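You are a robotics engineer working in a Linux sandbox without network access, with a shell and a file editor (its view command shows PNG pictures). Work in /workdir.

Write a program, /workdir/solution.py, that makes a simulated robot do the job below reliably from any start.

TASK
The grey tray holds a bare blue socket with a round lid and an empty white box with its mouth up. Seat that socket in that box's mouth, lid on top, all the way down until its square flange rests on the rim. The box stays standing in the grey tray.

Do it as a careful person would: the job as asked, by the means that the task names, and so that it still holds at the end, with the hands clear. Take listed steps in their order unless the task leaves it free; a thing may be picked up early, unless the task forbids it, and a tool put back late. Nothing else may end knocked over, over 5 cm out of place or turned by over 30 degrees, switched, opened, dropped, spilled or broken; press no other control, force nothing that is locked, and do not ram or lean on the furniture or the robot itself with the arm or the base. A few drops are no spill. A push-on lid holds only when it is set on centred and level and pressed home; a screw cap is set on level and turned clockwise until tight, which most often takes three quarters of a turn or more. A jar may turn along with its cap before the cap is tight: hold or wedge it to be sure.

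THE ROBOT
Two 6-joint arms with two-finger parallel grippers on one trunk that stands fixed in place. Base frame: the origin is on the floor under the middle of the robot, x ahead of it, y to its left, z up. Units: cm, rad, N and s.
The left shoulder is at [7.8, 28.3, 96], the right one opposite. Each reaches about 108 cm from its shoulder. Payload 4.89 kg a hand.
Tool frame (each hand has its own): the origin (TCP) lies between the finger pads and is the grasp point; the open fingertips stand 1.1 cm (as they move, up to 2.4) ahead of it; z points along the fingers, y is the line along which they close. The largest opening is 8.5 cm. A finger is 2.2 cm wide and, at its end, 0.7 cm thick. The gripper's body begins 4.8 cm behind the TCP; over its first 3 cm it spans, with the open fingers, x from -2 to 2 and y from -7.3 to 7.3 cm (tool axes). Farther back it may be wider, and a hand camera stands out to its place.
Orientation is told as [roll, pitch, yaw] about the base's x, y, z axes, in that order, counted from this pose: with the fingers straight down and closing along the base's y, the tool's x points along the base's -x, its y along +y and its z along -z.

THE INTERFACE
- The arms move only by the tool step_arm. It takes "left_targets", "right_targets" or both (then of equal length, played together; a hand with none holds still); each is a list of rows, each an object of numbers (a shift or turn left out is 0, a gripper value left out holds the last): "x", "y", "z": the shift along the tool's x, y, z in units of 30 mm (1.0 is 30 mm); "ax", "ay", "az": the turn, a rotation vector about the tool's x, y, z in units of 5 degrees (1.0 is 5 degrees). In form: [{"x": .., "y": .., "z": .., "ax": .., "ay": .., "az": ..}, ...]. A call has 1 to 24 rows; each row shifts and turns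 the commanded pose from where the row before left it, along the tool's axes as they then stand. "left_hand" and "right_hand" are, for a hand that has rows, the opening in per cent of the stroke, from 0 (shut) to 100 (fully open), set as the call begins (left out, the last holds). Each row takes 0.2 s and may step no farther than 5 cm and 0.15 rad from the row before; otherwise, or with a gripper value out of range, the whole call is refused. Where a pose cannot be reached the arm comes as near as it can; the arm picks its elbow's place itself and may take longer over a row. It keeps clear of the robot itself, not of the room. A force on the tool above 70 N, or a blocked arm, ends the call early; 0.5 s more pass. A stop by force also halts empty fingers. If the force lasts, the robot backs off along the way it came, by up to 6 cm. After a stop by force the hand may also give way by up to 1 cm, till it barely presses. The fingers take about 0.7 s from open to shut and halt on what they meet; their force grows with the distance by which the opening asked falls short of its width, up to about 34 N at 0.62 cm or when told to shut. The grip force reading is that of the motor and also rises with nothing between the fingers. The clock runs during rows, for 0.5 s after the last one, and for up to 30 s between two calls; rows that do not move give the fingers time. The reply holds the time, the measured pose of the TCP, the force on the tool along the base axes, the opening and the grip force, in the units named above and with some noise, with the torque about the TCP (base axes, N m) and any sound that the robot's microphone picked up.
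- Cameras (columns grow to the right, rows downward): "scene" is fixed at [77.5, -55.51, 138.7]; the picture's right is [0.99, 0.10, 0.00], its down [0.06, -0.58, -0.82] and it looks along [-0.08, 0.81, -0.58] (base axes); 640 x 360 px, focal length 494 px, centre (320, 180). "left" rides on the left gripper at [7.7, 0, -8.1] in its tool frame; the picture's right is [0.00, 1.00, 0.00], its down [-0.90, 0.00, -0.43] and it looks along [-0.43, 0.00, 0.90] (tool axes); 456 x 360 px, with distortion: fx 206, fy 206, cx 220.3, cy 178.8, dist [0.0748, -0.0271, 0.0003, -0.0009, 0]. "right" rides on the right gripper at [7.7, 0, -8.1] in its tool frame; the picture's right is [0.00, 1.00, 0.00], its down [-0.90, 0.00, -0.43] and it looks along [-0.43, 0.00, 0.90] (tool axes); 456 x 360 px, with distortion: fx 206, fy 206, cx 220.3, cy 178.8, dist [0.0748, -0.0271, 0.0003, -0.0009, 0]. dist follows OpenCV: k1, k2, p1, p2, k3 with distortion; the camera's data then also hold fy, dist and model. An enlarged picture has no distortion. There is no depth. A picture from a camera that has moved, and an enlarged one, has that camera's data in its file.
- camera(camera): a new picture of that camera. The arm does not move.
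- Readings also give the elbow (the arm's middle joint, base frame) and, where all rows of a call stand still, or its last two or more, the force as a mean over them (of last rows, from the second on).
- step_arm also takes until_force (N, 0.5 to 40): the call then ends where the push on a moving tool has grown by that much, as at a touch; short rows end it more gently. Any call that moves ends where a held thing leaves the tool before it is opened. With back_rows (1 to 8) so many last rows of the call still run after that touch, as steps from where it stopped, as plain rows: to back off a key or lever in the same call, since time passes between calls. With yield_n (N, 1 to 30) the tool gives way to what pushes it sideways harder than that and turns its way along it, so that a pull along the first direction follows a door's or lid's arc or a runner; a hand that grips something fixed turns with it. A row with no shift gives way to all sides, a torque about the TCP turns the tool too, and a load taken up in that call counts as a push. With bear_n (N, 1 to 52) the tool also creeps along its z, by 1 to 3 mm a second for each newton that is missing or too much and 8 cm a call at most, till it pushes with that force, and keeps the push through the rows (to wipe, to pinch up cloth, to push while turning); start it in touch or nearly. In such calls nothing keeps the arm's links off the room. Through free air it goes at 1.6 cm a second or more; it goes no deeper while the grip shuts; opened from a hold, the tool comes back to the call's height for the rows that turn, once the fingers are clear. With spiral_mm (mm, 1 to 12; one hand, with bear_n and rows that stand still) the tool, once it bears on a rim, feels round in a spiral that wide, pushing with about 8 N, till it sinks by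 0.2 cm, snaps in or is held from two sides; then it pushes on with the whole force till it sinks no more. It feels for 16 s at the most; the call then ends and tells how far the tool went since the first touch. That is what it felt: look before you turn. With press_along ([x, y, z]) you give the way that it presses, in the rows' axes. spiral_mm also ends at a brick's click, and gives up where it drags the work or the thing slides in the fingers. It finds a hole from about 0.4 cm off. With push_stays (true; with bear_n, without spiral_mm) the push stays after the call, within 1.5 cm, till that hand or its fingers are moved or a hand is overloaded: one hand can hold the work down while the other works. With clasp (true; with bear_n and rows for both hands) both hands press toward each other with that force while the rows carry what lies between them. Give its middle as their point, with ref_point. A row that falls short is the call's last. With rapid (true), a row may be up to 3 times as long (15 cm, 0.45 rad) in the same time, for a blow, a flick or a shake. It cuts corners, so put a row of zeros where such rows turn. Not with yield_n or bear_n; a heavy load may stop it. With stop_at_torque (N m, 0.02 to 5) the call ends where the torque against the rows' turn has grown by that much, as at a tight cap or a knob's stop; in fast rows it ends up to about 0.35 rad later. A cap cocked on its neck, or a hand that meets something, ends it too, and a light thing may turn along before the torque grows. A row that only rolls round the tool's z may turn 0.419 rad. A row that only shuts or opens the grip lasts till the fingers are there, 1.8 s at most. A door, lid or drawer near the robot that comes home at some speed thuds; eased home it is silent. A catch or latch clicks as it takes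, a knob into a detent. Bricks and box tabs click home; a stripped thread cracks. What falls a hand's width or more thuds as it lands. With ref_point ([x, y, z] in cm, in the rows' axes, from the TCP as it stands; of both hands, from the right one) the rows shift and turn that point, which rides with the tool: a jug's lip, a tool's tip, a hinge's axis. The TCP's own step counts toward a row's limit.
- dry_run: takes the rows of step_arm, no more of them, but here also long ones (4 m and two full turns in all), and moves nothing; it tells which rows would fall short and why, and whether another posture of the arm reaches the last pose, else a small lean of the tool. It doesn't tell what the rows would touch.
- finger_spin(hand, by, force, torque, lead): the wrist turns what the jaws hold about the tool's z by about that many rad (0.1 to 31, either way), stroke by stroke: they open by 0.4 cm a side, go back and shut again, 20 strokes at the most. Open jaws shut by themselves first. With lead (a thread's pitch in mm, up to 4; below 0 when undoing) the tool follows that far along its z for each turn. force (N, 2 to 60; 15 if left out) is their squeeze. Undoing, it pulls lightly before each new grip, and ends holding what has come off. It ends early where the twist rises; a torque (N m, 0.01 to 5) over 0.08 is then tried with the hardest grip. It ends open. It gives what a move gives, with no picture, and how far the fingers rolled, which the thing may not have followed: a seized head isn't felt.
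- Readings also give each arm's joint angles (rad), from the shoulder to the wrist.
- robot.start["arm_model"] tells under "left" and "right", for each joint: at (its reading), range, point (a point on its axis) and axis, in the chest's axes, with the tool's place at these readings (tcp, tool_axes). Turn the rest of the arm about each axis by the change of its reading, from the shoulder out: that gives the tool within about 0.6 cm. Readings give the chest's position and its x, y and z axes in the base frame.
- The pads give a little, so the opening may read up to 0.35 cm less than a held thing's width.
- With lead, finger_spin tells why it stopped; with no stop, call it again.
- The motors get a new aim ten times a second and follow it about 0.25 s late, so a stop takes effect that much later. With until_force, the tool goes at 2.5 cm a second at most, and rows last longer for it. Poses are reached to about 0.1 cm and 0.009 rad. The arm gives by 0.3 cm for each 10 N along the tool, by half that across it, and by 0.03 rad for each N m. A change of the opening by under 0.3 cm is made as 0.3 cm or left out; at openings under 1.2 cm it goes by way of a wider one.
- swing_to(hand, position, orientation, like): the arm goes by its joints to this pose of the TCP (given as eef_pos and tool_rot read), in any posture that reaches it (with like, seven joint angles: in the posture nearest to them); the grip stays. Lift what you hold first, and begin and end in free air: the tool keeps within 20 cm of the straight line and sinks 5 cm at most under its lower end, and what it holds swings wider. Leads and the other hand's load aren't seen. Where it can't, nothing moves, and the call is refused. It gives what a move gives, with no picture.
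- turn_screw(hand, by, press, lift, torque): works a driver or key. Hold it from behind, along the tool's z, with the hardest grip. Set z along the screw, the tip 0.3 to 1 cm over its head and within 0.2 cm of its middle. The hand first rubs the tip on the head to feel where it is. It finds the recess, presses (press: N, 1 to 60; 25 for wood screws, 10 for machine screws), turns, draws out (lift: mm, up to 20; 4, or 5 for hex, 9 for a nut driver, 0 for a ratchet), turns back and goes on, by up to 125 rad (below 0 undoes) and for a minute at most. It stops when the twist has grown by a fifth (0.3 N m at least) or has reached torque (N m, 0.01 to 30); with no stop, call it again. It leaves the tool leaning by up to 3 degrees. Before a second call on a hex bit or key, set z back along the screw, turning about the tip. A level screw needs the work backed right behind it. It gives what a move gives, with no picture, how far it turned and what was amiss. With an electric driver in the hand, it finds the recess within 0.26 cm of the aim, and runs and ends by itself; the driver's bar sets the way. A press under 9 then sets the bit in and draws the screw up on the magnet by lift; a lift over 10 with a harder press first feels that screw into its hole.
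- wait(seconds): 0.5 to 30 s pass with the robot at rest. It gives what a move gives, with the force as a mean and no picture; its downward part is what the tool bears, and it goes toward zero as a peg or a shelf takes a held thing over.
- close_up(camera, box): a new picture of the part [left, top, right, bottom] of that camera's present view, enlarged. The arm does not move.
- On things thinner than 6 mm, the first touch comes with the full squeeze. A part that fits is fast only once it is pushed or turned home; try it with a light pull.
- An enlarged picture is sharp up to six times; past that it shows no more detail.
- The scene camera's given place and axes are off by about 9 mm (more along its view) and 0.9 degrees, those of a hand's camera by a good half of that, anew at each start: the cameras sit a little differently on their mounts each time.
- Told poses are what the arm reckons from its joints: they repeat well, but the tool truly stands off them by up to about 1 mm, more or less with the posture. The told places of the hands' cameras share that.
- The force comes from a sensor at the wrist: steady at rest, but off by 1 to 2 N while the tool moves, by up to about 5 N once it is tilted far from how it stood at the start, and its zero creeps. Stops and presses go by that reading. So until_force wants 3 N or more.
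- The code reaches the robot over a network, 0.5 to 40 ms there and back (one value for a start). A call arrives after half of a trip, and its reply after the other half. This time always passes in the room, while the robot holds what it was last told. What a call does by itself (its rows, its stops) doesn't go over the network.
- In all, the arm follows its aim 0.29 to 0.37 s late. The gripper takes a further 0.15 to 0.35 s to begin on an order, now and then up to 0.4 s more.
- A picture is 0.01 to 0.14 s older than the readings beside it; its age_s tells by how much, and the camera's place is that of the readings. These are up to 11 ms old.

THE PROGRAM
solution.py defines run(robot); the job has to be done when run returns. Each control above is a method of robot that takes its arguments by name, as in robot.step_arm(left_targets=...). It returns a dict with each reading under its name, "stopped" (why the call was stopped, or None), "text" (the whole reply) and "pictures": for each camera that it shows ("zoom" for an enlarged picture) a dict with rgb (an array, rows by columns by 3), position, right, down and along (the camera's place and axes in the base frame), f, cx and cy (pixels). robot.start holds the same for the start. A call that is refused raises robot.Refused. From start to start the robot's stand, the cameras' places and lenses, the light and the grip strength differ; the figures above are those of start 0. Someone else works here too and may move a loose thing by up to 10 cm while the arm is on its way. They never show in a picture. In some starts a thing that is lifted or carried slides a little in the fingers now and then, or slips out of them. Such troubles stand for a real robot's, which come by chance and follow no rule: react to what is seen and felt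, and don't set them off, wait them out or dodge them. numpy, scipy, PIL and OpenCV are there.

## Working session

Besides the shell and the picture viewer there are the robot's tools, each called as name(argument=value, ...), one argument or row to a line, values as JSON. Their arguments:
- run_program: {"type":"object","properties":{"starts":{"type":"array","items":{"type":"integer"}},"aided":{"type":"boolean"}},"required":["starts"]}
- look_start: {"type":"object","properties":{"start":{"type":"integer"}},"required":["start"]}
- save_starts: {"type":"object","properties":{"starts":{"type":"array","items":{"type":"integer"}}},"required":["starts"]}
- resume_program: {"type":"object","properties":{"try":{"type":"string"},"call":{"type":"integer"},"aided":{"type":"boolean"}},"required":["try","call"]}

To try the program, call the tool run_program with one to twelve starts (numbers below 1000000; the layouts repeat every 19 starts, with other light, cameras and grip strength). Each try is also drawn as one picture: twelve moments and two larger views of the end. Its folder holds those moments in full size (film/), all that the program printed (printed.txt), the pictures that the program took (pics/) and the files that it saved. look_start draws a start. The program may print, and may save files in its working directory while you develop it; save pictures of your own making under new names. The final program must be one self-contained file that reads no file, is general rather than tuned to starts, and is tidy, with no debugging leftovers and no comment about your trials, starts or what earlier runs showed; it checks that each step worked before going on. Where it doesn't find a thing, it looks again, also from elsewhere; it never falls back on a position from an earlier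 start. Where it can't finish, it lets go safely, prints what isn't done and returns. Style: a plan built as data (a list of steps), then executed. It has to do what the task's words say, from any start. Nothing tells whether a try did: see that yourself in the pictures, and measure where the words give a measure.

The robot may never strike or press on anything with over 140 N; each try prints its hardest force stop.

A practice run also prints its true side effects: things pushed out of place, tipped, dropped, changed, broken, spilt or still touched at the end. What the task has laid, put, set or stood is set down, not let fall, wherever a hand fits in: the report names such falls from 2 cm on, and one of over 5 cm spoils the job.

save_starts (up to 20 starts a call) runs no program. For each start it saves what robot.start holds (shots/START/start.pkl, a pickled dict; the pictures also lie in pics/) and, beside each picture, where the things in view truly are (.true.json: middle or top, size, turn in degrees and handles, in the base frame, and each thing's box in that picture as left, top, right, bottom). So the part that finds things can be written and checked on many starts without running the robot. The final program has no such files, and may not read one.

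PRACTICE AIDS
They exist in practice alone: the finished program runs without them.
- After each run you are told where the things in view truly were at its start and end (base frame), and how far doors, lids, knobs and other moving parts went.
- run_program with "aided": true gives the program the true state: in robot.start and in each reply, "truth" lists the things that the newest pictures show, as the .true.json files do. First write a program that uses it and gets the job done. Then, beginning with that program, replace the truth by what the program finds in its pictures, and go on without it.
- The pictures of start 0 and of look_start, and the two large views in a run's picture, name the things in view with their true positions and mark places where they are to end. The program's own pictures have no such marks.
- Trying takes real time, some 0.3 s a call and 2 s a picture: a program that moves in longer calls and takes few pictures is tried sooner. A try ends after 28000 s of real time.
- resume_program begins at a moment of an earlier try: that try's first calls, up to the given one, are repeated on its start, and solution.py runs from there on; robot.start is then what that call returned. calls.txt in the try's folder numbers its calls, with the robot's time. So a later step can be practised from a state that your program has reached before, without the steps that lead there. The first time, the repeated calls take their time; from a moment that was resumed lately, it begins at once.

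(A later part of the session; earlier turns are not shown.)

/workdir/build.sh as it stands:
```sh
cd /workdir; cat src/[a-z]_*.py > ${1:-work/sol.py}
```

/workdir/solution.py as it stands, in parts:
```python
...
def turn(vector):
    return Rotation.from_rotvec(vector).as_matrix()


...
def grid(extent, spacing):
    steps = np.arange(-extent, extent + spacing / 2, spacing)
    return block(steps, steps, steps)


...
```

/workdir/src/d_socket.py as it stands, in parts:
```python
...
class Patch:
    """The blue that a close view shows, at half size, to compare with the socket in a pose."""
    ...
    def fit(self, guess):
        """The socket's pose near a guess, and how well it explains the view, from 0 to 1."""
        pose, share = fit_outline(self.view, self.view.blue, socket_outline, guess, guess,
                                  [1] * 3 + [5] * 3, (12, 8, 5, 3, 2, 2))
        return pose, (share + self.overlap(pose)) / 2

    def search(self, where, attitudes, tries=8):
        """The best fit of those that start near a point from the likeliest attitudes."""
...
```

```bash
cd /workdir && sed -n 420,860p solution.py
```

```text
        if min(seen["m00"], drawn["m00"]) == 0:
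            return pose
        slide = np.array([seen[m] / seen["m00"] - drawn[m] / drawn["m00"] for m in ("m10", "m01")])
        depth = self.view.depth(pose[:3, 3]) * np.sqrt(drawn["m00"] / seen["m00"])
        pixel = self.view.project(pose[:3, 3]) + 2 * slide
        return frame(pose[:3, :3], self.view.point(pixel, depth))

    def fit(self, guess):
        """The socket's pose near a guess, and how well it explains the view, from 0 to 1."""
        pose, share = fit_outline(self.view, self.view.blue, socket_outline, guess, guess,
                                  [1] * 3 + [5] * 3, (12, 8, 5, 3, 2, 2))
        return pose, (share + self.overlap(pose)) / 2

    def search(self, where, attitudes, tries=8):
        """The best fit of those that start near a point from the likeliest attitudes."""
        guesses = [self.centred(self.centred(frame(axes, where))) for axes in attitudes]
        guesses.sort(key=self.overlap, reverse=True)
        fits = [self.fit(guess) for guess in guesses[:tries]]
        best = max(fits, key=itemgetter(1))[0]
        fits += [self.fit(best @ frame(quarter)) for quarter in QUARTER_TURNS]
        return max(fits, key=itemgetter(1))


# How good a fit must be: to end a search, to be believed, and to confirm what is expected.
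CERTAIN, PLAUSIBLE, CONFIRMING = 0.88, 0.72, 0.62
IN_TRAY = 0.38


def at_any_yaw(leans):
    return [turn(yaw * UP) @ lean for lean in leans for yaw in deg(range(0, 360, 15))]


def best_fit(fits, least):
    """The first certain pose among fits made one by one, else the best that is good enough."""
    best, score = None, least
    for pose, quality in fits:
        if quality > score:
            best, score = pose, quality
        if score > CERTAIN:
            break
    return best


def fits_anywhere(view, where):
    """Fits of a socket that lies somehow near a point, from the likeliest ways of resting on."""
    patch = Patch(view)
    for leans in (UPRIGHT, ON_EDGE + ON_LID, PROPPED):
        yield patch.search(where, at_any_yaw(leans))


def fits_near(view, guess):
    """Fits of the socket where it is expected, and where it may have slid to from there."""
    patch = Patch(view)
    yield patch.fit(guess)
    yield patch.search(guess[:3, 3], [turn(slip) @ guess[:3, :3] for slip in grid(0.4, 0.2)])


def blue_spots(view, height=None):
    """Where blue things are: at this height if it is known, else as far as their size tells."""
    mask = cv2.morphologyEx(np.uint8(view.is_blue), cv2.MORPH_CLOSE, np.ones((3, 3), np.uint8))
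    _, _, stats, middles = cv2.connectedComponentsWithStats(mask)
    spots = []
    for area, middle in zip(stats[1:, cv2.CC_STAT_AREA], middles[1:]):
        ray = view.point(middle, 1) - view.eye
        if area < 100 or ray[2] > -0.1:
            continue
        if height is None:
            depth = view.focal[0] * np.sqrt((TOP_AREA * -ray[2] + SIDE_AREA * norm(ray[:2])) / area)
        else:
            depth = (height - view.eye[2]) / ray[2]
        spots.append(view.point(middle, depth))
    return spots


def tray_share(view, foot):
    """How much of the ground round a thing's foot has the tray's grey, cooler than the table."""
    def ground(radii):
        points = np.concatenate([ring(radius, 0) for radius in radii]) + foot
        pixels = view.project(points[view.unscreened(points)])
        return sample(cv2.blur(view.cool, (3, 3)), pixels[view.shows(pixels)])

    near, far = ground((4.5, 5.5, 7)), ground((16, 19, 22))
    if min(len(near), len(far)) == 0:
        return 0
    cooler = near - np.median(far)
    return np.mean((cooler > 0.025) & (cooler < 0.12))


# ---------------------------------------------------------------------------- the box, the ground


def level_grid(middle, extent, scale):
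    """Points on the level plane through middle, so many to a cm; columns along x, rows along y."""
    steps = np.arange(-extent * scale, extent * scale + 1) / scale
    return np.dstack([*np.meshgrid(steps, steps), np.zeros((len(steps),) * 2)]) + middle


def rim_pattern(yaw, scale):
    """An empty box from above: a bright rim with its corner posts, darker in and round it."""
    offsets = np.abs(level_grid((0, 0, 0), 3, scale) @ turn(yaw * UP))[..., :2]
    far, near = offsets.max(2), offsets.min(2)
    rim = (far < HALF_SIDE) & ((far > HALF_SIDE - BOX_WALL) | (near > 1.55))
    return cv2.GaussianBlur(np.float32(rim), (0, 0), 0.1 * scale)


def box_guesses(view, middle, scale=8):
    """Poses of what looks like an empty box with its rim as high as middle, the likeliest first."""
    points = level_grid(middle, 25, scale)
    pixels = view.project(points)
    plan = sample(view.grey, pixels)
    yaws = deg(range(-45, 45, 5))
    scores = np.array([cv2.matchTemplate(plan, rim_pattern(yaw, scale), cv2.TM_CCOEFF_NORMED)
                       for yaw in yaws])
    inside = (slice(3 * scale, -3 * scale),) * 2
    best = scores.max(0) * view.shows(pixels[inside], margin=20)
    peaks = np.nonzero((best > 0.45) & (best == cv2.dilate(best, np.ones((3 * scale,) * 2))))
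    return [frame(turn(yaws[scores[(..., *at)].argmax()] * UP), points[inside][at])
            for at in sorted(zip(*peaks), key=lambda at: -best[at])]


def fit_box(view, guess, height_is_known):
    """The pose of the standing box near a guess; None if its rim is not there."""
    edges = rim_outline()
    sight = (view, view.grey, lambda *_: edges)
    stiffness = [1, 1, 100 if height_is_known else 1, 1e5, 1e5, 1]
    pose = slide_to_edges(*sight, guess, grid(0.6, 0.075))
    pose, share = fit_outline(*sight, pose, guess, stiffness, (6, 4, 3, 2, 2))
    return pose if share > 0.7 else None


def bare_ground(view, middle, scale=4):
    """The points of the tray or the table that lie well away from things and from edges."""
    points = level_grid(middle, 40, scale)
    pixels = view.project(points)
    plan = cv2.GaussianBlur(np.log(sample(view.grey, pixels) + 20), (0, 0), 0.7)
    plain = (np.hypot(*np.gradient(plan)) < 0.035) & view.shows(pixels)
    warmth = sample(view.cool, pixels)
    plain &= np.abs(warmth - np.median(warmth[plain])) < 0.09
    plain &= np.abs(plan - np.median(plan[plain])) < 0.7
    room = cv2.distanceTransform(np.pad(np.uint8(plain), 1), cv2.DIST_L2, 5)[1:-1, 1:-1] / scale
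    return points[room > np.clip(room.max() - 1, 4, 9)]


# ---------------------------------------------------------------------------- an arm

TOUCH_FORCE = 4
ROW_KEYS = ("x", "y", "z", "ax", "ay", "az")
MOST_ROWS = 24


class Arm:
    """One arm with its gripper and its camera."""

    def __init__(self, robot, side):
        self.robot, self.side = robot, side
        self.pose = self.width = self.joints = None
        self.note(robot.start)
        self.is_shut = False
        self.lens = View(robot.start["pictures"][side])
        self.camera = inv(self.pose) @ self.lens.pose
        self.mount = None

        chest = frame(np.array(robot.start["chest axes"]).T, robot.start["chest position"])
        model = robot.start["arm_model"][side]
        points, tcp = place(chest, model["point"]), place(chest, model["tcp"])
        axes = np.array(model["axis"]) @ chest[:3, :3].T
        wrist = points[5] + axes[5] * ((tcp - points[5]) @ axes[5])
        self.shoulder = points[0]
        self.offset = (wrist - points[0]) @ axes[1]
        self.span = sum(norm(np.cross(points[b] - points[a], axes[1])) for a, b in ((1, 3), (3, 4)))
        self.wrist_length, self.hand_length = norm(wrist - points[5]), norm(tcp - wrist)
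        self.roll_sign = np.sign(axes[6] @ (tcp - wrist))
        self.roll_limit = model["range"][6][1]
        self.parked = frame(FINGERS_DOWN, (52, self.shoulder[1], chest[2, 3] + 12))

    def note(self, reply):
        """Take over the readings of a reply; returns why the call was stopped, if it was."""
        angles = reply[f"{self.side}_tool_rot"]
        self.pose = frame(Rotation.from_euler("xyz", angles).as_matrix() @ FINGERS_DOWN,
                          reply[f"{self.side}_eef_pos"])
        self.width = reply[f"{self.side}_grip_width"]
        self.joints = list(reply[f"{self.side}_joint angles"])
        return reply["stopped"]

    # What the arm can reach

    def posture(self, tools):
        """For tool poses: the reach to spare, the last joint's angle and the forearm's height."""
        along = tools[..., :3, 2]
        wrist = tools[..., :3, 3] - self.hand_length * along - self.shoulder
        bearing = (np.arctan2(wrist[..., 1], wrist[..., 0])
                   - np.arcsin(np.clip(self.offset / norm(wrist[..., :2], axis=-1), -1, 1)))
        across = np.stack([-np.sin(bearing), np.cos(bearing), 0 * bearing], -1)
        link = np.cross(along, across)
        link /= norm(link, axis=-1, keepdims=True) + 1e-9
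        forearm = wrist - self.offset * across - self.wrist_length * link
        roll = np.arctan2((link * tools[..., :3, 1]).sum(-1), -(link * tools[..., :3, 0]).sum(-1))
        return (self.span - norm(forearm, axis=-1), self.roll_sign * roll,
                forearm[..., 2] + self.shoulder[2])

    def strain(self, tools, floor, margin=1):
        """How near tool poses come to the arm's limits; infinite where they are beyond them.

        A plan keeps a margin of 1, which its execution may use up.
        """
        spare, roll, height = self.posture(tools)
        spare_roll = self.roll_limit - np.abs(roll)
        possible = ((spare > 0.1 + 0.3 * margin) & (spare_roll > 0.01 + 0.04 * margin)
                    & (height > floor + 6 + 0.5 * margin)
                    & (tools[..., 2, 2] < -np.cos(deg(66 - 3 * margin))))
        nearness = np.maximum(0, 3 - spare) + 6 * np.maximum(0, 0.35 - spare_roll)
        return np.where(possible, nearness, np.inf)

    def can_follow(self, tools, floor, margin=1):
        tools = np.array(tools)
        smooth = np.abs(np.diff(self.posture(tools)[1])) < 1
        return smooth.all() and np.isfinite(self.strain(tools, floor, margin)).all()

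    # Moving

    def play(self, rows, **options):
        """Run rows of step_arm; returns why they were stopped, if they were."""
        for first in range(0, len(rows), MOST_ROWS):
            options[f"{self.side}_targets"] = rows[first:first + MOST_ROWS]
            stopped = self.note(self.robot.step_arm(**options))
            if stopped:
                return stopped
        return None

    def rows_to(self, goals, stride):
        rows, last = [], self.pose
        for goal in goals:
            for pose in between(last, goal, stride):
                shift, swing = difference(last, pose).reshape(2, 3) @ last[:3, :3]
                rows.append(dict(zip(ROW_KEYS, map(float, np.r_[shift / 3, swing / deg(5)]))))
                last = pose
        return rows

    def check_arrival(self, goal, stopped):
        if stopped or not close(self.pose, goal, 0.5, deg(3)):
            raise Setback(f"the {self.side} hand's move ended early ({stopped or 'it fell short'})")

    def move(self, *goals, stride=2.0, **options):
        """Go through poses in straight lines and come to rest."""
        self.check_arrival(goals[-1], self.play(self.rows_to(goals, stride) + [{}, {}], **options))

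    def touch(self, goal):
        """Creep toward a pose; tells whether something was met on the way."""
        return bool(self.play(self.rows_to([goal], 0.3) + [{}], until_force=TOUCH_FORCE))

    def swing(self, goal):
        """Go by the joints, with an empty hand and through free air."""
        if close(self.pose, goal, 0.5, deg(3)):
            return
        like = self.joints[:6] + [float(self.posture(goal)[1])]
        angles = Rotation.from_matrix(goal[:3, :3] @ FINGERS_DOWN).as_euler("xyz")
        stopped = self.note(self.robot.swing_to(hand=self.side, position=goal[:3, 3].tolist(),
                                                orientation=angles.tolist(), like=like))
        self.rest(0.5)
        self.check_arrival(goal, stopped)

    def rest(self, seconds):
        self.note(self.robot.wait(seconds=seconds))

    def set_opening(self, width):
        """Open to a width, or shut at 0."""
        self.is_shut = width == 0
        for _ in range(3):
            self.play([{}] * 4, **{f"{self.side}_hand": min(100.0, 100 * float(width) / STROKE)})
            if self.is_shut or abs(self.width - min(width, STROKE)) < 0.3:
                return
        raise Setback(f"the {self.side} fingers did not open as asked")

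    # Looking

    def view(self, picture, screens):
        fingers = [(part, self.pose) for part in gripper_parts(round(self.width + 0.05, 1))]
        return View(picture, self.mount, fingers + list(screens))

    def look(self, screens=()):
        return self.view(self.robot.camera(camera=self.side)["pictures"][self.side], screens)

    def enlarge(self, point, radius, mount):
        """An enlarged picture of what is round a point; None if the camera does not face it."""
        local = place(inv(self.pose @ self.camera @ mount), point)
        if local[2] < 3:
            return None
        middle = cv2.projectPoints(local[None], np.zeros(3), np.zeros(3), self.lens.matrix,
                                   self.lens.distortion)[0].ravel()
        if not self.lens.shows(middle):
            return None
        share = min(1, 2 * self.lens.focal[0] * radius / local[2] / self.lens.size[1])
        half = share * self.lens.size / 2
        middle = np.clip(middle, half, self.lens.size - half)
        part = np.r_[middle - half, middle + half].round().astype(int).tolist()
        return self.robot.close_up(camera=self.side, box=part)["pictures"]["zoom"]

    def look_at(self, point, radius, screens=()):
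        picture = self.enlarge(point, radius, self.mount)
        return picture and self.view(picture, screens)

    def ready_camera(self):
        """Open the fingers wide and, the first time, find from them how the camera sits."""
        if self.width < STROKE - 0.1:
            self.set_opening(STROKE)
        if self.mount is None:
            picture = self.enlarge(place(self.pose, (0, 0, -1)), 6.5, np.eye(4))
            self.mount = camera_mount(View(picture), self.pose)
        if self.mount is None:
            raise Setback(f"the {self.side} camera does not make out its own fingers")


# ---------------------------------------------------------------------------- grips and ways

# A grip's tool is the tool's pose in the socket's frame. A transfer moves the socket in one grip.
Grip = namedtuple("Grip", "tool width cost can_seat")
Transfer = namedtuple("Transfer", "arm grip opening source target is_seat")

STANDOFF = 3.5
TRAY_DEPTH = 1.2
REGRIP_COST = 12


def grips_round_axis(inward, stop, width, azimuths, cost):
    """Grips that come inward along the socket's axis, up to the height stop, and close on it."""
    tip = fingertip(width)
    for azimuth, lean in product(azimuths, range(-72, 73, 8)):
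        for closing in np.outer((1, -1), turn(deg(azimuth) * UP) @ LEFT):
            along = turn(deg(lean) * closing) @ inward
            side = np.cross(closing, along)
            slant = np.clip(side @ inward / (along @ inward), -1, 1)
            origin = -0.55 * slant * side - (tip - 0.55) * along
            deepest = PAD_HALF_WIDTH * abs(side @ inward) + tip * (along @ inward)
            origin[2] = stop - deepest * inward[2]
            tool = frame(np.c_[side, closing, along], origin)
            yield Grip(tool, width, cost(azimuth, lean), can_seat=stop > 0)


def grips_across_flange(width, cost):
    """Grips that close on two edges of the flange, from any side."""
    for quarter, lean in product(QUARTER_TURNS, range(0, 360, 10)):
        axes = quarter @ turn(deg(lean) * LEFT)
        yield Grip(frame(axes, (0.2 - fingertip(width)) * axes[:, 2]), width, cost, can_seat=False)


@lru_cache(maxsize=None)
def all_grips():
    """By the sides of the lid, which is best; else from hinge to tab, by the body or the flange."""
    above_flange = FLANGE_THICKNESS + 0.12
    by_lid = grips_round_axis(-UP, above_flange, 2 * LID_RADIUS, range(-45, 46, 5),
                              lambda azimuth, lean: abs(azimuth) / 15 + abs(abs(lean) - 48) / 12)
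    ends = np.r_[HINGE.skin, TAB.skin]
    grips = [grip for grip in by_lid if min(part.distance(place(inv(grip.tool), ends))
                                            for part in gripper_parts(grip.width)) > 0.1]
    grips += grips_round_axis(-UP, above_flange, 5.5, range(60, 121, 10),
                              lambda azimuth, lean: 8 + abs(azimuth - 90) / 15)
    grips += grips_round_axis(UP, -0.15, 2 * BODY_RADIUS, range(0, 180, 15), lambda *_: 3)
    grips += grips_across_flange(2 * HALF_SIDE + 0.15, 2)
    return grips


def backed_off(tool, distance=STANDOFF):
    return shifted(tool, -distance * tool[:3, 2])


def seats(box):
    return [box @ frame(quarter) for quarter in QUARTER_TURNS]


def above_rim(socket, grip, box):
    """The socket's pose moved up or down so that it and the hand just clear the box's rim."""
    lowest = min(place(socket, SOCKET_CORNERS)[:, 2].min(),
                 place(socket @ grip.tool, hand_corners(grip.width))[:, 2].min())
    return shifted(socket, (box[2, 3] + 0.5 - lowest) * UP)


def carrying_way(source, target, grip, box):
    """Tool poses that lift the socket and bring it over a target."""
    return [above_rim(socket, grip, box) @ grip.tool
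            for socket in [source] + between(source, target, 2.0)]


class Planner:
    """Chooses the arm, the grip and the place for the next move of the socket.

    Costs are tables by arm and grip. A grip like one that was tried at the same place costs more.
    """

    def __init__(self, arms, arm_in_use, box, source, tried):
        self.arms, self.box, self.floor, self.source = arms, box, box[2, 3] - BOX_HEIGHT, source
        self.grips = all_grips()
        self.tools = np.array([grip.tool for grip in self.grips])
        self.widths = np.array([grip.width for grip in self.grips])
        self.grip_costs = np.array([[grip.cost + 5 * (arm is not arm_in_use) for grip in self.grips]
                                    for arm in arms])
        self.taking_costs = self.grip_costs + self.strain(source)
        for tool in tried:
            apart = np.abs(source @ self.tools - tool)
            alike = (apart[:, :3, 3].max(1) < 1) & (apart[:, :3, :3].max((1, 2)) < 0.2)
            self.taking_costs += 4 * alike
        sees_box = self.tools[:, 2, 0] > -0.4
        self.seating_costs = np.where(sees_box & [grip.can_seat for grip in self.grips],
                                      [self.strain(seat) for seat in seats(box)], np.inf)

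    def strain(self, socket):
        """The cost of holding the socket in this pose, best with the hand's camera on top."""
        tools = socket @ self.tools
        lowest = np.empty(len(tools))
        for width in set(self.widths):
            corners = np.r_[hand_corners(width), hand_corners(width + 1)]
            alike = self.widths == width
            heights = tools[alike, 2, :3] @ corners.T + tools[alike, 2, 3:]
            lowest[alike] = (heights - TRAY_DEPTH * (corners[:, 2] < 0)).min(1)
        camera_below = np.maximum(0, -tools[:, 2, 0])
        awkward = 4 * camera_below + 8 * np.maximum(0, self.floor + TRAY_DEPTH - lowest)
        return np.where(lowest > self.floor + 0.3,
                        [arm.strain(tools, self.floor) + awkward for arm in self.arms], np.inf)

    def opening(self, tool, grip):
        """An opening at which the hand can come to this pose and leave it past the box."""
        way = [backed_off(tool, distance) for distance in (0, 1, 2, STANDOFF)]
        for slack, room in ((1.0, 0.3), (0.5, 0.1)):
            if all(hand_gap(pose, grip.width + slack, BOX, self.box) > room for pose in way):
                return grip.width + slack
        return None

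    def cheapest(self, targets, costs, is_seat):
        """The cheapest transfer in which the hand clears the box and the arm can follow."""
        swings = np.array([norm(difference(self.source, target)[3:]) for target in targets])
        costs = costs + self.taking_costs + swings[:, None, None]
        opening = lru_cache(maxsize=None)(
            lambda k: self.opening(self.source @ self.tools[k], self.grips[k]))
        for index in np.argsort(costs, axis=None)[:min(3000, np.isfinite(costs).sum())]:
            i, j, k = np.unravel_index(index, costs.shape)
            target, arm, grip = targets[i], self.arms[j], self.grips[k]
            if opening(k) is None:
                continue
            take, leave = self.source @ grip.tool, target @ grip.tool
            way = carrying_way(self.source, target, grip, self.box)
            if (arm.can_follow([backed_off(take), take, *way, leave, backed_off(leave)], self.floor)
                    and (is_seat or self.opening(leave, grip))):
```

```bash
cd /workdir && sed -n 860,1242p solution.py
```

```text
                    and (is_seat or self.opening(leave, grip))):
                return Transfer(arm, grip, opening(k), self.source, target, is_seat)
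        return None

    def to_seat(self):
        """The transfer straight into the box, if there is one."""
        return self.cheapest(seats(self.box), self.seating_costs, True)

    def to_rest(self, ground):
        """The transfer to that resting pose on bare ground from which the box is best reached."""
        if len(ground) == 0:
            return None
        unhandy = [np.maximum(level_distance(ground, arm.shoulder), arm.span)
                   + 0.3 * level_distance(ground, self.box[:3, 3]) for arm in self.arms]
        attitudes = at_any_yaw(UPRIGHT + ON_EDGE + NEARLY_ON_EDGE + ON_LID)
        rests = [frame(axes, spot - (SOCKET_CORNERS @ axes[2]).min() * UP)
                 for spot in ground[np.argmin(unhandy, axis=1)] for axes in attitudes]
        strains = np.array([self.strain(rest) + 4 * (rest[2, 2] < 0.3) for rest in rests])
        onward = self.seating_costs.min(0)
        for _ in range(2):
            to_go = REGRIP_COST + (strains + self.grip_costs + onward).min((1, 2))[:, None, None]
            onward = np.minimum(onward, (strains + to_go).min(0))
        return self.cheapest(rests, strains + to_go, False)


# ---------------------------------------------------------------------------- the job

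# Places of the TCP from which to look at a point: so far beyond it, to its left and above it.
FAR_VIEWPOINTS = [(-14, 0, 17), (-20, 0, 24), (-14, -12, 20), (-14, 12, 20)]
NEAR_VIEWPOINT = (-10, 0, 12)
HIGH_VIEWPOINT = (-22, 0, 28)
FREE_HEIGHT = 14


def looking(heading):
    """The tool's axes with the fingers leaning forward and the camera on top."""
    return turn(heading * UP) @ turn(-deg(48) * LEFT) @ FINGERS_DOWN @ QUARTER_TURNS[2]


class Job:
    """What is known of the socket and the box, and the steps that act on it."""

    def __init__(self, robot):
        self.robot = robot
        self.arms = [Arm(robot, side) for side in ("right", "left")]
        self.lookouts = cycle([None, *self.arms])
        self.arm = None        # the arm in use
        self.spot = None       # about where the socket is
        self.wide_view = None  # the last wide view from a hand
        self.socket = None     # the socket's pose, as last measured
        self.box = None        # the box's pose, as last measured
        self.transfer = None   # the move of the socket that is under way
        self.grip = None       # how the socket sits in the hand, as last measured
        self.tried = []        # the tool poses of the grips so far

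    @property
    def mouth(self):
        """About where the box's mouth is: where it was measured, else round the socket."""
        return self.box[:3, 3] if self.knows_box() else self.spot + (BOX_HEIGHT - BODY_DEPTH) * UP

    @property
    def floor(self):
        return self.mouth[2] - BOX_HEIGHT

    def knows_box(self):
        return self.box is not None

    def is_seated(self):
        return self.knows_box() and any(close(self.socket, seat, 0.25, deg(4))
                                        for seat in seats(self.box))

    def is_lined_up(self, target):
        slack = (0.15, deg(2)) if self.transfer.is_seat else (0.8, deg(10))
        return close(self.socket, target, *slack)

    # Looking

    def use(self, arm):
        """Make room for an arm by parking the other."""
        for other in self.arms:
            if other is not arm:
                other.swing(other.parked)
        self.arm = arm

    def look_from(self, arm, pose):
        self.use(arm)
        arm.swing(pose)
        arm.ready_camera()
        self.wide_view = arm.look()
        return self.wide_view

    def views(self, point, viewpoints):
        """Wide views of a point from one viewpoint after another, by the hand that suits best."""
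        headings = deg(range(-60, 61, 10))
        for offset in viewpoints:
            poses = np.array([frame(looking(heading), point + turn(heading * UP) @ offset)
                              for heading in headings])
            costs = np.array([arm.strain(poses, self.floor) + np.abs(headings)
                              + 5 * (self.arm not in (None, arm))
                              + level_distance(point, arm.shoulder) / 10 for arm in self.arms])
            arm, pose = np.unravel_index(costs.argmin(), costs.shape)
            if np.isfinite(costs[arm, pose]):
                with suppress(self.robot.Refused):
                    yield self.look_from(self.arms[arm], poses[pose])

    def is_ours(self, view, socket):
        """Whether a socket is the bare one, which lies in the tray unless it has since fallen."""
        foot = np.r_[socket[:2, 3], place(socket, SOCKET_CORNERS)[:, 2].min()]
        if not self.knows_box():
            return tray_share(view, foot) > IN_TRAY
        return -3 < foot[2] - self.floor < (5 if level_distance(foot, self.mouth) < 7 else 1)

    def likely_spots(self, view):
        """The blue things that may be the socket: a few at first, later only the nearest."""
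        spots = blue_spots(view, self.floor + BODY_DEPTH if self.knows_box() else None)
        spots.sort(key=lambda spot: level_distance(spot, self.spot))
        if not self.knows_box():
            return spots[:3]
        return [spot for spot in spots[:1] if level_distance(spot, self.spot) < 20]

    def sightings(self):
        """Fits of the bare socket round the place where it is thought to be."""
        viewpoints = [NEAR_VIEWPOINT] * self.knows_box() + FAR_VIEWPOINTS
        for view in self.views(self.spot, viewpoints):
            for spot in self.likely_spots(view):
                near = self.arm.look_at(spot, 5.5)
                for socket, quality in fits_anywhere(near, spot) if near else ():
                    if self.is_ours(view, socket):
                        yield socket, quality

    def measure_box(self, guess, screens=()):
        view = self.arm.look_at(guess[:3, 3], 4, screens)
        box = view and fit_box(view, guess, self.knows_box())
        if box is not None:
            self.box = box
        return box is not None

    def spot_box(self, view, screens=()):
        """Find an empty box in the tray in a wide view, and measure it."""
        return any(self.measure_box(guess, screens) for guess in box_guesses(view, self.mouth)
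                   if tray_share(view, guess[:3, 3] - BOX_HEIGHT * UP) > IN_TRAY)

    def measure_socket(self, expected):
        """Measure the socket closely; tells whether it is about where it was expected."""
        view = self.arm.look_at(expected[:3, 3], 4)
        socket = view and best_fit(fits_near(view, expected), CONFIRMING)
        if socket is None or not close(socket, expected, 1.5, deg(35)):
            return False
        self.socket = socket
        return True

    def measure_hold(self):
        """Make sure that the socket is still in the hand, and see just how it sits there."""
        expected = self.arm.pose @ inv(self.grip.tool)
        if self.arm.width < self.grip.width - 1:
            raise Setback("the socket has left the fingers")
        if not self.measure_socket(expected):
            raise Setback("the socket is not seen as it was gripped")
        self.grip = self.grip._replace(tool=inv(self.socket) @ self.arm.pose)

    # Handling

    def can_carry(self, target):
        way = carrying_way(self.socket, target, self.grip, self.box)
        return self.arm.can_follow([self.arm.pose, *way], self.floor, margin=0)

    def carry_over(self, target):
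        if not self.can_carry(target):
            raise Setback("the arm cannot bring the socket there as it is now held")
        self.arm.move(*carrying_way(self.socket, target, self.grip, self.box))
        self.measure_hold()

    def put_back(self):
        """Set a held socket down where it was taken from."""
        grip, source = self.transfer.grip, self.transfer.source
        if not close(self.arm.pose, source @ grip.tool, 0.5, deg(5)):
            self.arm.move(*carrying_way(self.arm.pose @ inv(grip.tool), source, grip, self.box))
            self.arm.touch(shifted(source @ grip.tool, -0.3 * UP))

    def clear_hand(self):
        """Let go safely of what is held and bring the hand up into free air."""
        arm = self.arm
        if self.transfer is None:
            return
        if arm.is_shut:
            arm.rest(1)
            if arm.width > 0.2:
                self.put_back()
                arm.set_opening(max(self.transfer.opening, arm.width + 0.5))
            self.spot = np.r_[arm.pose[:2, 3], self.floor + BODY_DEPTH]
        if arm.pose[2, 3] < self.floor + FREE_HEIGHT - 1:
            back = backed_off(arm.pose)
            arm.move(back, shifted(back, max(0, self.floor + FREE_HEIGHT - back[2, 3]) * UP))
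        if arm.is_shut:
            arm.set_opening(STROKE)

    # The steps

    def find_tray(self):
        """Find about where a blue thing lies on the tray's grey, each time with another camera."""
        arm = next(self.lookouts)
        if arm is None:
            view = View(self.robot.camera(camera="scene")["pictures"]["scene"])
        else:
            inward = np.array([20, -0.7 * arm.parked[1, 3], 0])
            view = self.look_from(arm, frame(looking(0), arm.parked[:3, 3] + inward))
        spots = blue_spots(view)
        shares = [tray_share(view, spot - (BODY_DEPTH + 1) * UP) for spot in spots]
        if max(shares, default=0) <= IN_TRAY:
            raise Setback("this camera shows no blue socket in a grey tray")
        self.spot = spots[np.argmax(shares)]

    def find_socket(self):
        self.clear_hand()
        socket = best_fit(self.sightings(), PLAUSIBLE)
        if socket is None:
            raise Setback("the socket is not in sight")
        self.socket, self.spot = socket, socket[:3, 3]

    def find_box(self):
        if self.spot_box(self.wide_view):
            return
        if self.knows_box() and level_distance(self.spot, self.mouth) < 4:
            return  # The socket lies in or on the box and hides its mouth.
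        if not any(self.spot_box(view) for view in self.views(self.mouth, FAR_VIEWPOINTS)):
            raise Setback("no empty box is seen in the tray")

    def choose_transfer(self):
        self.clear_hand()
        planner = Planner(self.arms, self.arm, self.box, self.socket, self.tried)
        transfer = planner.to_seat()
        if transfer is None:
            middle = np.r_[(self.spot + self.mouth)[:2] / 2, self.floor]
            view = next(self.views(middle, [HIGH_VIEWPOINT] + FAR_VIEWPOINTS), None)
            transfer = view and planner.to_rest(bare_ground(view, middle))
        if transfer is None:
            raise Setback("neither hand can take the socket as it lies")
        self.transfer = transfer

    def approach(self):
        """Bring the open hand just short of its grip and look at the socket from there."""
        arm, grip, opening, source = self.transfer[:4]
        self.tried.append(source @ grip.tool)
        waiting = backed_off(source @ grip.tool)
        self.use(arm)
        arm.swing(shifted(waiting, max(0, self.floor + FREE_HEIGHT - waiting[2, 3]) * UP))
        if arm.mount is None:
            arm.ready_camera()
        arm.set_opening(opening)
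        arm.move(waiting)
        if not self.measure_socket(source):
            raise Setback("the socket is no longer where it was")

    def reach(self):
        if not close(self.socket, self.transfer.source, 0.6, deg(6)):
            raise Setback("the socket does not lie as it first seemed to")
        self.transfer = self.transfer._replace(source=self.socket)
        tool = self.socket @ self.transfer.grip.tool
        self.arm.move(backed_off(tool))
        self.arm.move(tool, stride=0.5, until_force=2 * TOUCH_FORCE)

    def take(self):
        self.grip = self.transfer.grip
        self.arm.set_opening(0)
        if abs(self.arm.width - self.grip.width) > 0.4:
            raise Setback(f"the fingers shut to {self.arm.width:.1f} cm, not {self.grip.width:.1f}")

    def lift(self):
        self.measure_hold()
        self.carry_over(self.socket)

    def recheck_box(self):
        """Measure the box again before the socket hides it, if need be from beside it."""
        if not self.transfer.is_seat:
            return
        target = self.transfer.target
        camera_side = (target @ self.grip.tool)[:3, 0] * (1, 1, 0)
        beside = [shifted(target, -8 * turn(angle * UP) @ camera_side / norm(camera_side))
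                  for angle in deg([0, 50, -50, 90, -90])]
        for stop in chain([None], filter(self.can_carry, beside)):
            if stop is not None:
                self.carry_over(stop)
            held = [(part, self.socket) for part in (*BLUE_PARTS, BODY)]
            if self.measure_box(self.box, held) or self.spot_box(self.arm.look(held), held):
                seat = min(seats(self.box), key=lambda seat: norm(difference(seat, target)[3:]))
                self.transfer = self.transfer._replace(target=seat)
                return
        raise Setback("the box is not in sight")

    def carry(self):
        target = self.transfer.target
        for _ in range(4):
            self.carry_over(target)
            if self.is_lined_up(above_rim(target, self.grip, self.box)):
                return
        raise Setback("the socket does not stay lined up")

    def lower(self):
        """Lower the socket by feel till it rests, and set it right if it rests awry."""
        target = self.transfer.target
        for attempt in range(4):
            if attempt:
                self.arm.move(shifted(self.arm.pose, 0.5 * UP))
                self.arm.move(shifted(target, 0.5 * UP) @ self.grip.tool, stride=0.5)
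            touched = any(self.arm.touch(shifted(target, -depth * UP) @ self.grip.tool)
                          for depth in (0.2, 0.45, 0.7, 0.95))
            self.measure_hold()
            if not touched:
                raise Setback("nothing bears the socket where it should rest")
            if self.is_lined_up(target):
                return
            if self.socket[2, 3] > target[2, 3] + 1:
                raise Setback("the socket meets something on its way down")
        raise Setback("the socket does not come to rest squarely")

    def let_go(self):
        self.spot = self.socket[:3, 3]
        if self.arm.is_shut:
            self.arm.set_opening(self.grip.width + 1)
        self.clear_hand()

    def check_seat(self):
        self.find_socket()
        if not self.is_seated():
            raise Setback("the socket is not seated yet")

    def withdraw(self):
        self.arm.swing(self.arm.parked)


# ---------------------------------------------------------------------------- the plan

# A step is left out if its "unless" holds; after a setback the plan goes on at "on_setback".
Step = namedtuple("Step", "goal action on_setback unless", defaults=[None])

PLAN = [
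    Step("find the tray", Job.find_tray, "find the tray", Job.knows_box),
    Step("find the socket", Job.find_socket, "find the tray"),
    Step("find the box", Job.find_box, "find the socket", Job.is_seated),
    Step("choose a grip", Job.choose_transfer, "find the socket", Job.is_seated),
    Step("approach the socket", Job.approach, "find the socket", Job.is_seated),
    Step("reach round the socket", Job.reach, "choose a grip", Job.is_seated),
    Step("grip the socket", Job.take, "find the socket", Job.is_seated),
    Step("lift the socket", Job.lift, "find the socket", Job.is_seated),
    Step("check the box", Job.recheck_box, "find the socket", Job.is_seated),
    Step("carry the socket", Job.carry, "find the socket", Job.is_seated),
    Step("lower the socket", Job.lower, "lift the socket", Job.is_seated),
    Step("let go", Job.let_go, "find the socket"),
    Step("check the seat", Job.check_seat, "find the box"),
    Step("withdraw the hand", Job.withdraw, "withdraw the hand"),
]
MOST_SETBACKS = 20


def run(robot):
    job = Job(robot)
    goals = [step.goal for step in PLAN]
    index = setbacks = 0
    while index < len(PLAN):
        step = PLAN[index]
        try:
            if not (step.unless and step.unless(job)):
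                step.action(job)
            index += 1
        except (Setback, robot.Refused) as trouble:
            print(f"{step.goal}: {trouble}")
            setbacks += 1
            if setbacks > MOST_SETBACKS:
                give_up(job, goals[index:])
                return
            index = goals.index(step.on_setback)
    print("The socket is seated in the box.")


def give_up(job, goals):
    """Let go safely and say what is left."""
    for _ in range(3):
        try:
            job.clear_hand()
            break
        except (Setback, job.robot.Refused) as trouble:
            print(f"clear the hand: {trouble}")
    print(f"Not done: {', '.join(goals)}.")
```

```bash
cd /workdir && python - <<'EOF'
import re
p='src/d_socket.py'
s=open(p).read()
old='''    """Fits of the socket where it is expected, and where it may have slid to from there."""
    patch = Patch(view)
    yield patch.fit(guess)
    yield patch.search(guess[:3, 3], [turn(slip) @ guess[:3, :3] for slip in grid(0.4, 0.2)])
'''
new='''    """Fits of the socket where it is expected and, with a handicap, where it may have slid to."""
    patch = Patch(view)
    yield patch.fit(guess)
    slid = [turn(slip) @ guess[:3, :3] for slip in grid(0.4, 0.2)]
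    pose, quality = patch.search(guess[:3, 3], slid)
    yield pose, quality - 0.04
'''
assert old in s
open(p,'w').write(s.replace(old,new))
p='src/h_job.py'
s=open(p).read()
assert 'MOST_SETBACKS = 20' in s
open(p,'w').write(s.replace('MOST_SETBACKS = 20','MOST_SETBACKS = 30'))
EOF
sh build.sh solution.py && python -c "import ast;ast.parse(open('solution.py').read())" && awk 'length>100' solution.py; grep -nE "open\(|pickle|imwrite|truth|debug|TODO" solution.py
```

```text
(no output)
```

run_program(
  starts=[41,47,58,61,66,76,81,82],
)

```text
start 41: the program ran to its end; ended at 47 s after 38 calls; force stops 0; side effects: none; picture: runs/019_start41/film.png
truly, at the start (base frame, cm): lidded socket middle [93.1, -1.6, 80.1], turned -90.0 degrees; socket box mouth top [93.0, 10.4, 80.1], turned -90.0 degrees; cable gland middle [86.1, 12.2, 79.2], turned 125.0 degrees; socket box middle [93.0, 10.4, 80.4], turned -90.0 degrees
truly, at the end (base frame, cm): lidded socket middle [93.1, 10.4, 81.9], turned -90.0 degrees; socket box mouth top [93.0, 10.4, 80.1], turned -90.0 degrees
truly, parts that move: socket lid turns from 0 (shut) to 115 (open) degrees: -0 at the start, -0 to -0 on the way, -0 at the end; gasket carton front flap turns from -90 (shut) to 8 (open) degrees: 8 at the start, 8 to 8 on the way, 8 at the end; gasket carton right flap turns from -90 (shut) to 0 (open) degrees: 0 at the start, 0 to 0 on the way, 0 at the end; socket lid turns from 0 (shut) to 115 (open) degrees: -0 at the start, -0 to -0 on the way, -0 at the end; socket lid turns from 0 (shut) to 115 (open) degrees: -0 at the start, -0 to -0 on the way, -0 at the end; socket lid turns from 0 (shut) to 115 (open) degrees: -0 at the start, -0 to -0 on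 the way, -0 at the end; socket lid turns from 0 (shut) to 115 (open) degrees: -0 at the start, -0 to -0 on the way, -0 at the end; socket lid turns from 0 (shut) to 115 (open) degrees: -0 at the start, -0 to -0 on the way, -0 at the end
The socket is seated in the box.

start 47: the program ran to its end; ended at 44 s after 36 calls; force stops 0; side effects: none; picture: runs/019_start47/film.png
truly, at the start (base frame, cm): lidded socket middle [98.1, -6.6, 80.1], turned -90.0 degrees; socket box mouth top [98.0, 5.4, 80.1], turned -90.0 degrees
truly, at the end (base frame, cm): lidded socket middle [98.0, 5.4, 81.9], turned -90.0 degrees; socket box mouth top [98.0, 5.4, 80.1], turned -90.0 degrees
truly, parts that move: socket lid turns from 0 (shut) to 115 (open) degrees: -0 at the start, -0 to -0 on the way, -0 at the end; gasket carton front flap turns from -90 (shut) to 8 (open) degrees: 8 at the start, 8 to 8 on the way, 8 at the end; gasket carton right flap turns from -90 (shut) to 0 (open) degrees: 0 at the start, 0 to 0 on the way, 0 at the end; socket lid turns from 0 (shut) to 115 (open) degrees: -0 at the start, -0 to -0 on the way, -0 at the end; socket lid turns from 0 (shut) to 115 (open) degrees: -0 at the start, -0 to -0 on the way, -0 at the end; socket lid turns from 0 (shut) to 115 (open) degrees: -0 at the start, -0 to -0 on the way, -0 at the end; socket lid turns from 0 (shut) to 115 (open) degrees: -0 at the start, -0 to -0 on the way, -0 at the end; socket lid turns from 0 (shut) to 115 (open) degrees: -0 at the start, -0 to -0 on the way, -0 at the end
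The socket is seated in the box.

start 58: the program ran to its end; ended at 42 s after 34 calls; force stops 0; side effects: none; picture: runs/019_start58/film.png
truly, at the start (base frame, cm): lidded socket middle [98.1, -11.6, 80.1], turned -90.0 degrees; socket box mouth top [98.0, 0.4, 80.1], turned -90.0 degrees
truly, at the end (base frame, cm): lidded socket middle [98.1, 0.4, 81.9], turned -90.0 degrees; socket box mouth top [98.0, 0.4, 80.1], turned -90.0 degrees
truly, parts that move: socket lid turns from 0 (shut) to 115 (open) degrees: -0 at the start, -0 to -0 on the way, -0 at the end; gasket carton right flap turns from -90 (shut) to 0 (open) degrees: 0 at the start, 0 to 0 on the way, 0 at the end; gasket carton front flap turns from -90 (shut) to 8 (open) degrees: 8 at the start, 8 to 8 on the way, 8 at the end; socket lid turns from 0 (shut) to 115 (open) degrees: -0 at the start, -0 to -0 on the way, -0 at the end; socket lid turns from 0 (shut) to 115 (open) degrees: -0 at the start, -0 to -0 on the way, -0 at the end; socket lid turns from 0 (shut) to 115 (open) degrees: -0 at the start, -0 to -0 on the way, -0 at the end; socket lid turns from 0 (shut) to 115 (open) degrees: -0 at the start, -0 to -0 on the way, -0 at the end; socket lid turns from 0 (shut) to 115 (open) degrees: -0 at the start, -0 to -0 on the way, -0 at the end
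The socket is seated in the box.

start 61: the program ran to its end; ended at 222 s after 151 calls; force stops 0; side effects: none; picture: runs/019_start61/film.png
truly, at the start (base frame, cm): lidded socket middle [98.1, -11.6, 80.1], turned -90.0 degrees; socket box mouth top [98.0, 0.4, 80.1], turned -90.0 degrees
truly, at the end (base frame, cm): lidded socket middle [97.8, 1.6, 81.9], turned 172.0 degrees; socket box mouth top [97.9, 1.7, 80.1], turned -99.0 degrees
truly, parts that move: socket lid turns from 0 (shut) to 115 (open) degrees: -0 at the start, -0 to -0 on the way, -0 at the end; gasket carton front flap turns from -90 (shut) to 8 (open) degrees: 8 at the start, 8 to 8 on the way, 8 at the end; gasket carton right flap turns from -90 (shut) to 0 (open) degrees: 0 at the start, 0 to 0 on the way, 0 at the end; socket lid turns from 0 (shut) to 115 (open) degrees: -0 at the start, -0 to -0 on the way, -0 at the end; socket lid turns from 0 (shut) to 115 (open) degrees: -0 at the start, -0 to -0 on the way, -0 at the end; socket lid turns from 0 (shut) to 115 (open) degrees: -0 at the start, -0 to -0 on the way, -0 at the end; socket lid turns from 0 (shut) to 115 (open) degrees: -0 at the start, -0 to -0 on the way, -0 at the end; socket lid turns from 0 (shut) to 115 (open) degrees: -0 at the start, -0 to -0 on the way, -0 at the end
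carry the socket: the right hand's move ended early (stopped in row 7 (right hand): the held thing left the tool; the commanded pose is now the measured one)
check the seat: the socket is not seated yet
check the seat: the socket is not seated yet
check the box: the right hand's move ended early (stopped in row 16 (right hand): the held thing left the tool; the commanded pose is now the measured one)
lower the socket: the socket meets something on its way down
The socket is seated in the box.

start 66: the program ran to its end; ended at 153 s after 103 calls; force stops 0; side effects: none; picture: runs/019_start66/film.png
truly, at the start (base frame, cm): lidded socket middle [98.1, -6.6, 80.1], turned -90.0 degrees; socket box mouth top [98.0, 5.4, 80.1], turned -90.0 degrees
truly, at the end (base frame, cm): lidded socket middle [98.1, 5.3, 81.9], turned -90.0 degrees; socket box mouth top [98.0, 5.4, 80.1], turned -90.0 degrees
truly, parts that move: socket lid turns from 0 (shut) to 115 (open) degrees: -0 at the start, -0 to -0 on the way, -0 at the end; gasket carton front flap turns from -90 (shut) to 8 (open) degrees: 8 at the start, 8 to 8 on the way, 8 at the end; gasket carton right flap turns from -90 (shut) to 0 (open) degrees: 0 at the start, 0 to 0 on the way, 0 at the end; socket lid turns from 0 (shut) to 115 (open) degrees: -0 at the start, -0 to -0 on the way, -0 at the end; socket lid turns from 0 (shut) to 115 (open) degrees: -0 at the start, -0 to -0 on the way, -0 at the end; socket lid turns from 0 (shut) to 115 (open) degrees: -0 at the start, -0 to -0 on the way, -0 at the end; socket lid turns from 0 (shut) to 115 (open) degrees: -0 at the start, -0 to -0 on the way, -0 at the end; socket lid turns from 0 (shut) to 115 (open) degrees: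 -0 at the start, -0 to -0 on the way, -0 at the end
approach the socket: the socket is no longer where it was
lift the socket: the right hand's move ended early (stopped in row 6 (right hand): the held thing left the tool; the commanded pose is now the measured one)
check the seat: the socket is not seated yet
The socket is seated in the box.

start 76: the program ran to its end; ended at 45 s after 35 calls; force stops 0; side effects: none; picture: runs/019_start76/film.png
truly, at the start (base frame, cm): lidded socket middle [93.1, -1.6, 80.1], turned -90.0 degrees; socket box mouth top [93.0, 10.4, 80.1], turned -90.0 degrees
truly, at the end (base frame, cm): lidded socket middle [93.1, 10.3, 81.9], turned -90.0 degrees; socket box mouth top [93.0, 10.4, 80.1], turned -90.0 degrees
truly, parts that move: socket lid turns from 0 (shut) to 115 (open) degrees: -0 at the start, -0 to -0 on the way, -0 at the end; gasket carton right flap turns from -90 (shut) to 0 (open) degrees: 0 at the start, 0 to 0 on the way, 0 at the end; gasket carton front flap turns from -90 (shut) to 8 (open) degrees: 8 at the start, 8 to 8 on the way, 8 at the end; socket lid turns from 0 (shut) to 115 (open) degrees: -0 at the start, -0 to -0 on the way, -0 at the end; socket lid turns from 0 (shut) to 115 (open) degrees: -0 at the start, -0 to -0 on the way, -0 at the end; socket lid turns from 0 (shut) to 115 (open) degrees: -0 at the start, -0 to -0 on the way, -0 at the end; socket lid turns from 0 (shut) to 115 (open) degrees: -0 at the start, -0 to -0 on the way, -0 at the end; socket lid turns from 0 (shut) to 115 (open) degrees: -0 at the start, -0 to -0 on the way, -0 at the end
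The socket is seated in the box.

start 81: the program ran to its end; ended at 65 s after 47 calls; force stops 0; side effects: none; picture: runs/019_start81/film.png
truly, at the start (base frame, cm): lidded socket middle [98.1, -6.6, 80.1], turned -90.0 degrees; socket box mouth top [98.0, 5.4, 80.1], turned -90.0 degrees; cable gland middle [91.1, 7.2, 79.2], turned 125.0 degrees
truly, at the end (base frame, cm): lidded socket middle [98.1, 5.4, 81.9], turned -90.0 degrees; socket box mouth top [98.0, 5.4, 80.1], turned -90.0 degrees
truly, parts that move: socket lid turns from 0 (shut) to 115 (open) degrees: -0 at the start, -0 to -0 on the way, -0 at the end; gasket carton front flap turns from -90 (shut) to 8 (open) degrees: 8 at the start, 8 to 8 on the way, 8 at the end; gasket carton right flap turns from -90 (shut) to 0 (open) degrees: 0 at the start, 0 to 0 on the way, 0 at the end; socket lid turns from 0 (shut) to 115 (open) degrees: -0 at the start, -0 to -0 on the way, -0 at the end; socket lid turns from 0 (shut) to 115 (open) degrees: -0 at the start, -0 to -0 on the way, -0 at the end; socket lid turns from 0 (shut) to 115 (open) degrees: -0 at the start, -0 to -0 on the way, -0 at the end; socket lid turns from 0 (shut) to 115 (open) degrees: -0 at the start, -0 to -0 on the way, -0 at the end; socket lid turns from 0 (shut) to 115 (open) degrees: -0 at the start, -0 to -0 on the way, -0 at the end
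approach the socket: the socket is no longer where it was
The socket is seated in the box.

start 82: the program ran to its end; ended at 56 s after 47 calls; force stops 0; side effects: none; picture: runs/019_start82/film.png
truly, at the start (base frame, cm): lidded socket middle [98.1, -11.6, 80.1], turned -90.0 degrees; socket box mouth top [98.0, 0.4, 80.1], turned -90.0 degrees; cable gland middle [91.1, 2.2, 79.2], turned 125.0 degrees; socket box middle [98.0, 0.4, 80.4], turned -90.0 degrees
truly, at the end (base frame, cm): lidded socket middle [98.1, 0.4, 81.9], turned -90.0 degrees; socket box mouth top [98.0, 0.4, 80.1], turned -90.0 degrees
truly, parts that move: socket lid turns from 0 (shut) to 115 (open) degrees: -0 at the start, -0 to -0 on the way, -0 at the end; gasket carton front flap turns from -90 (shut) to 8 (open) degrees: 8 at the start, 8 to 8 on the way, 8 at the end; gasket carton right flap turns from -90 (shut) to 0 (open) degrees: 0 at the start, 0 to 0 on the way, 0 at the end; socket box carton front flap turns from -90 (shut) to 58 (open) degrees: 58.5 at the start, 58.5 to 58.5 on the way, 58.5 at the end; socket lid turns from 0 (shut) to 115 (open) degrees: -0 at the start, -0 to -0 on the way, -0 at the end; socket lid turns from 0 (shut) to 115 (open) degrees: -0 at the start, -0 to -0 on the way, -0 at the end; socket lid turns from 0 (shut) to 115 (open) degrees: -0 at the start, -0 to -0 on the way, -0 at the end; socket lid turns from 0 (shut) to 115 (open) degrees: -0 at the start, -0 to -0 on the way, -0 at the end
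approach the socket: the socket is no longer where it was
The socket is seated in the box.
```

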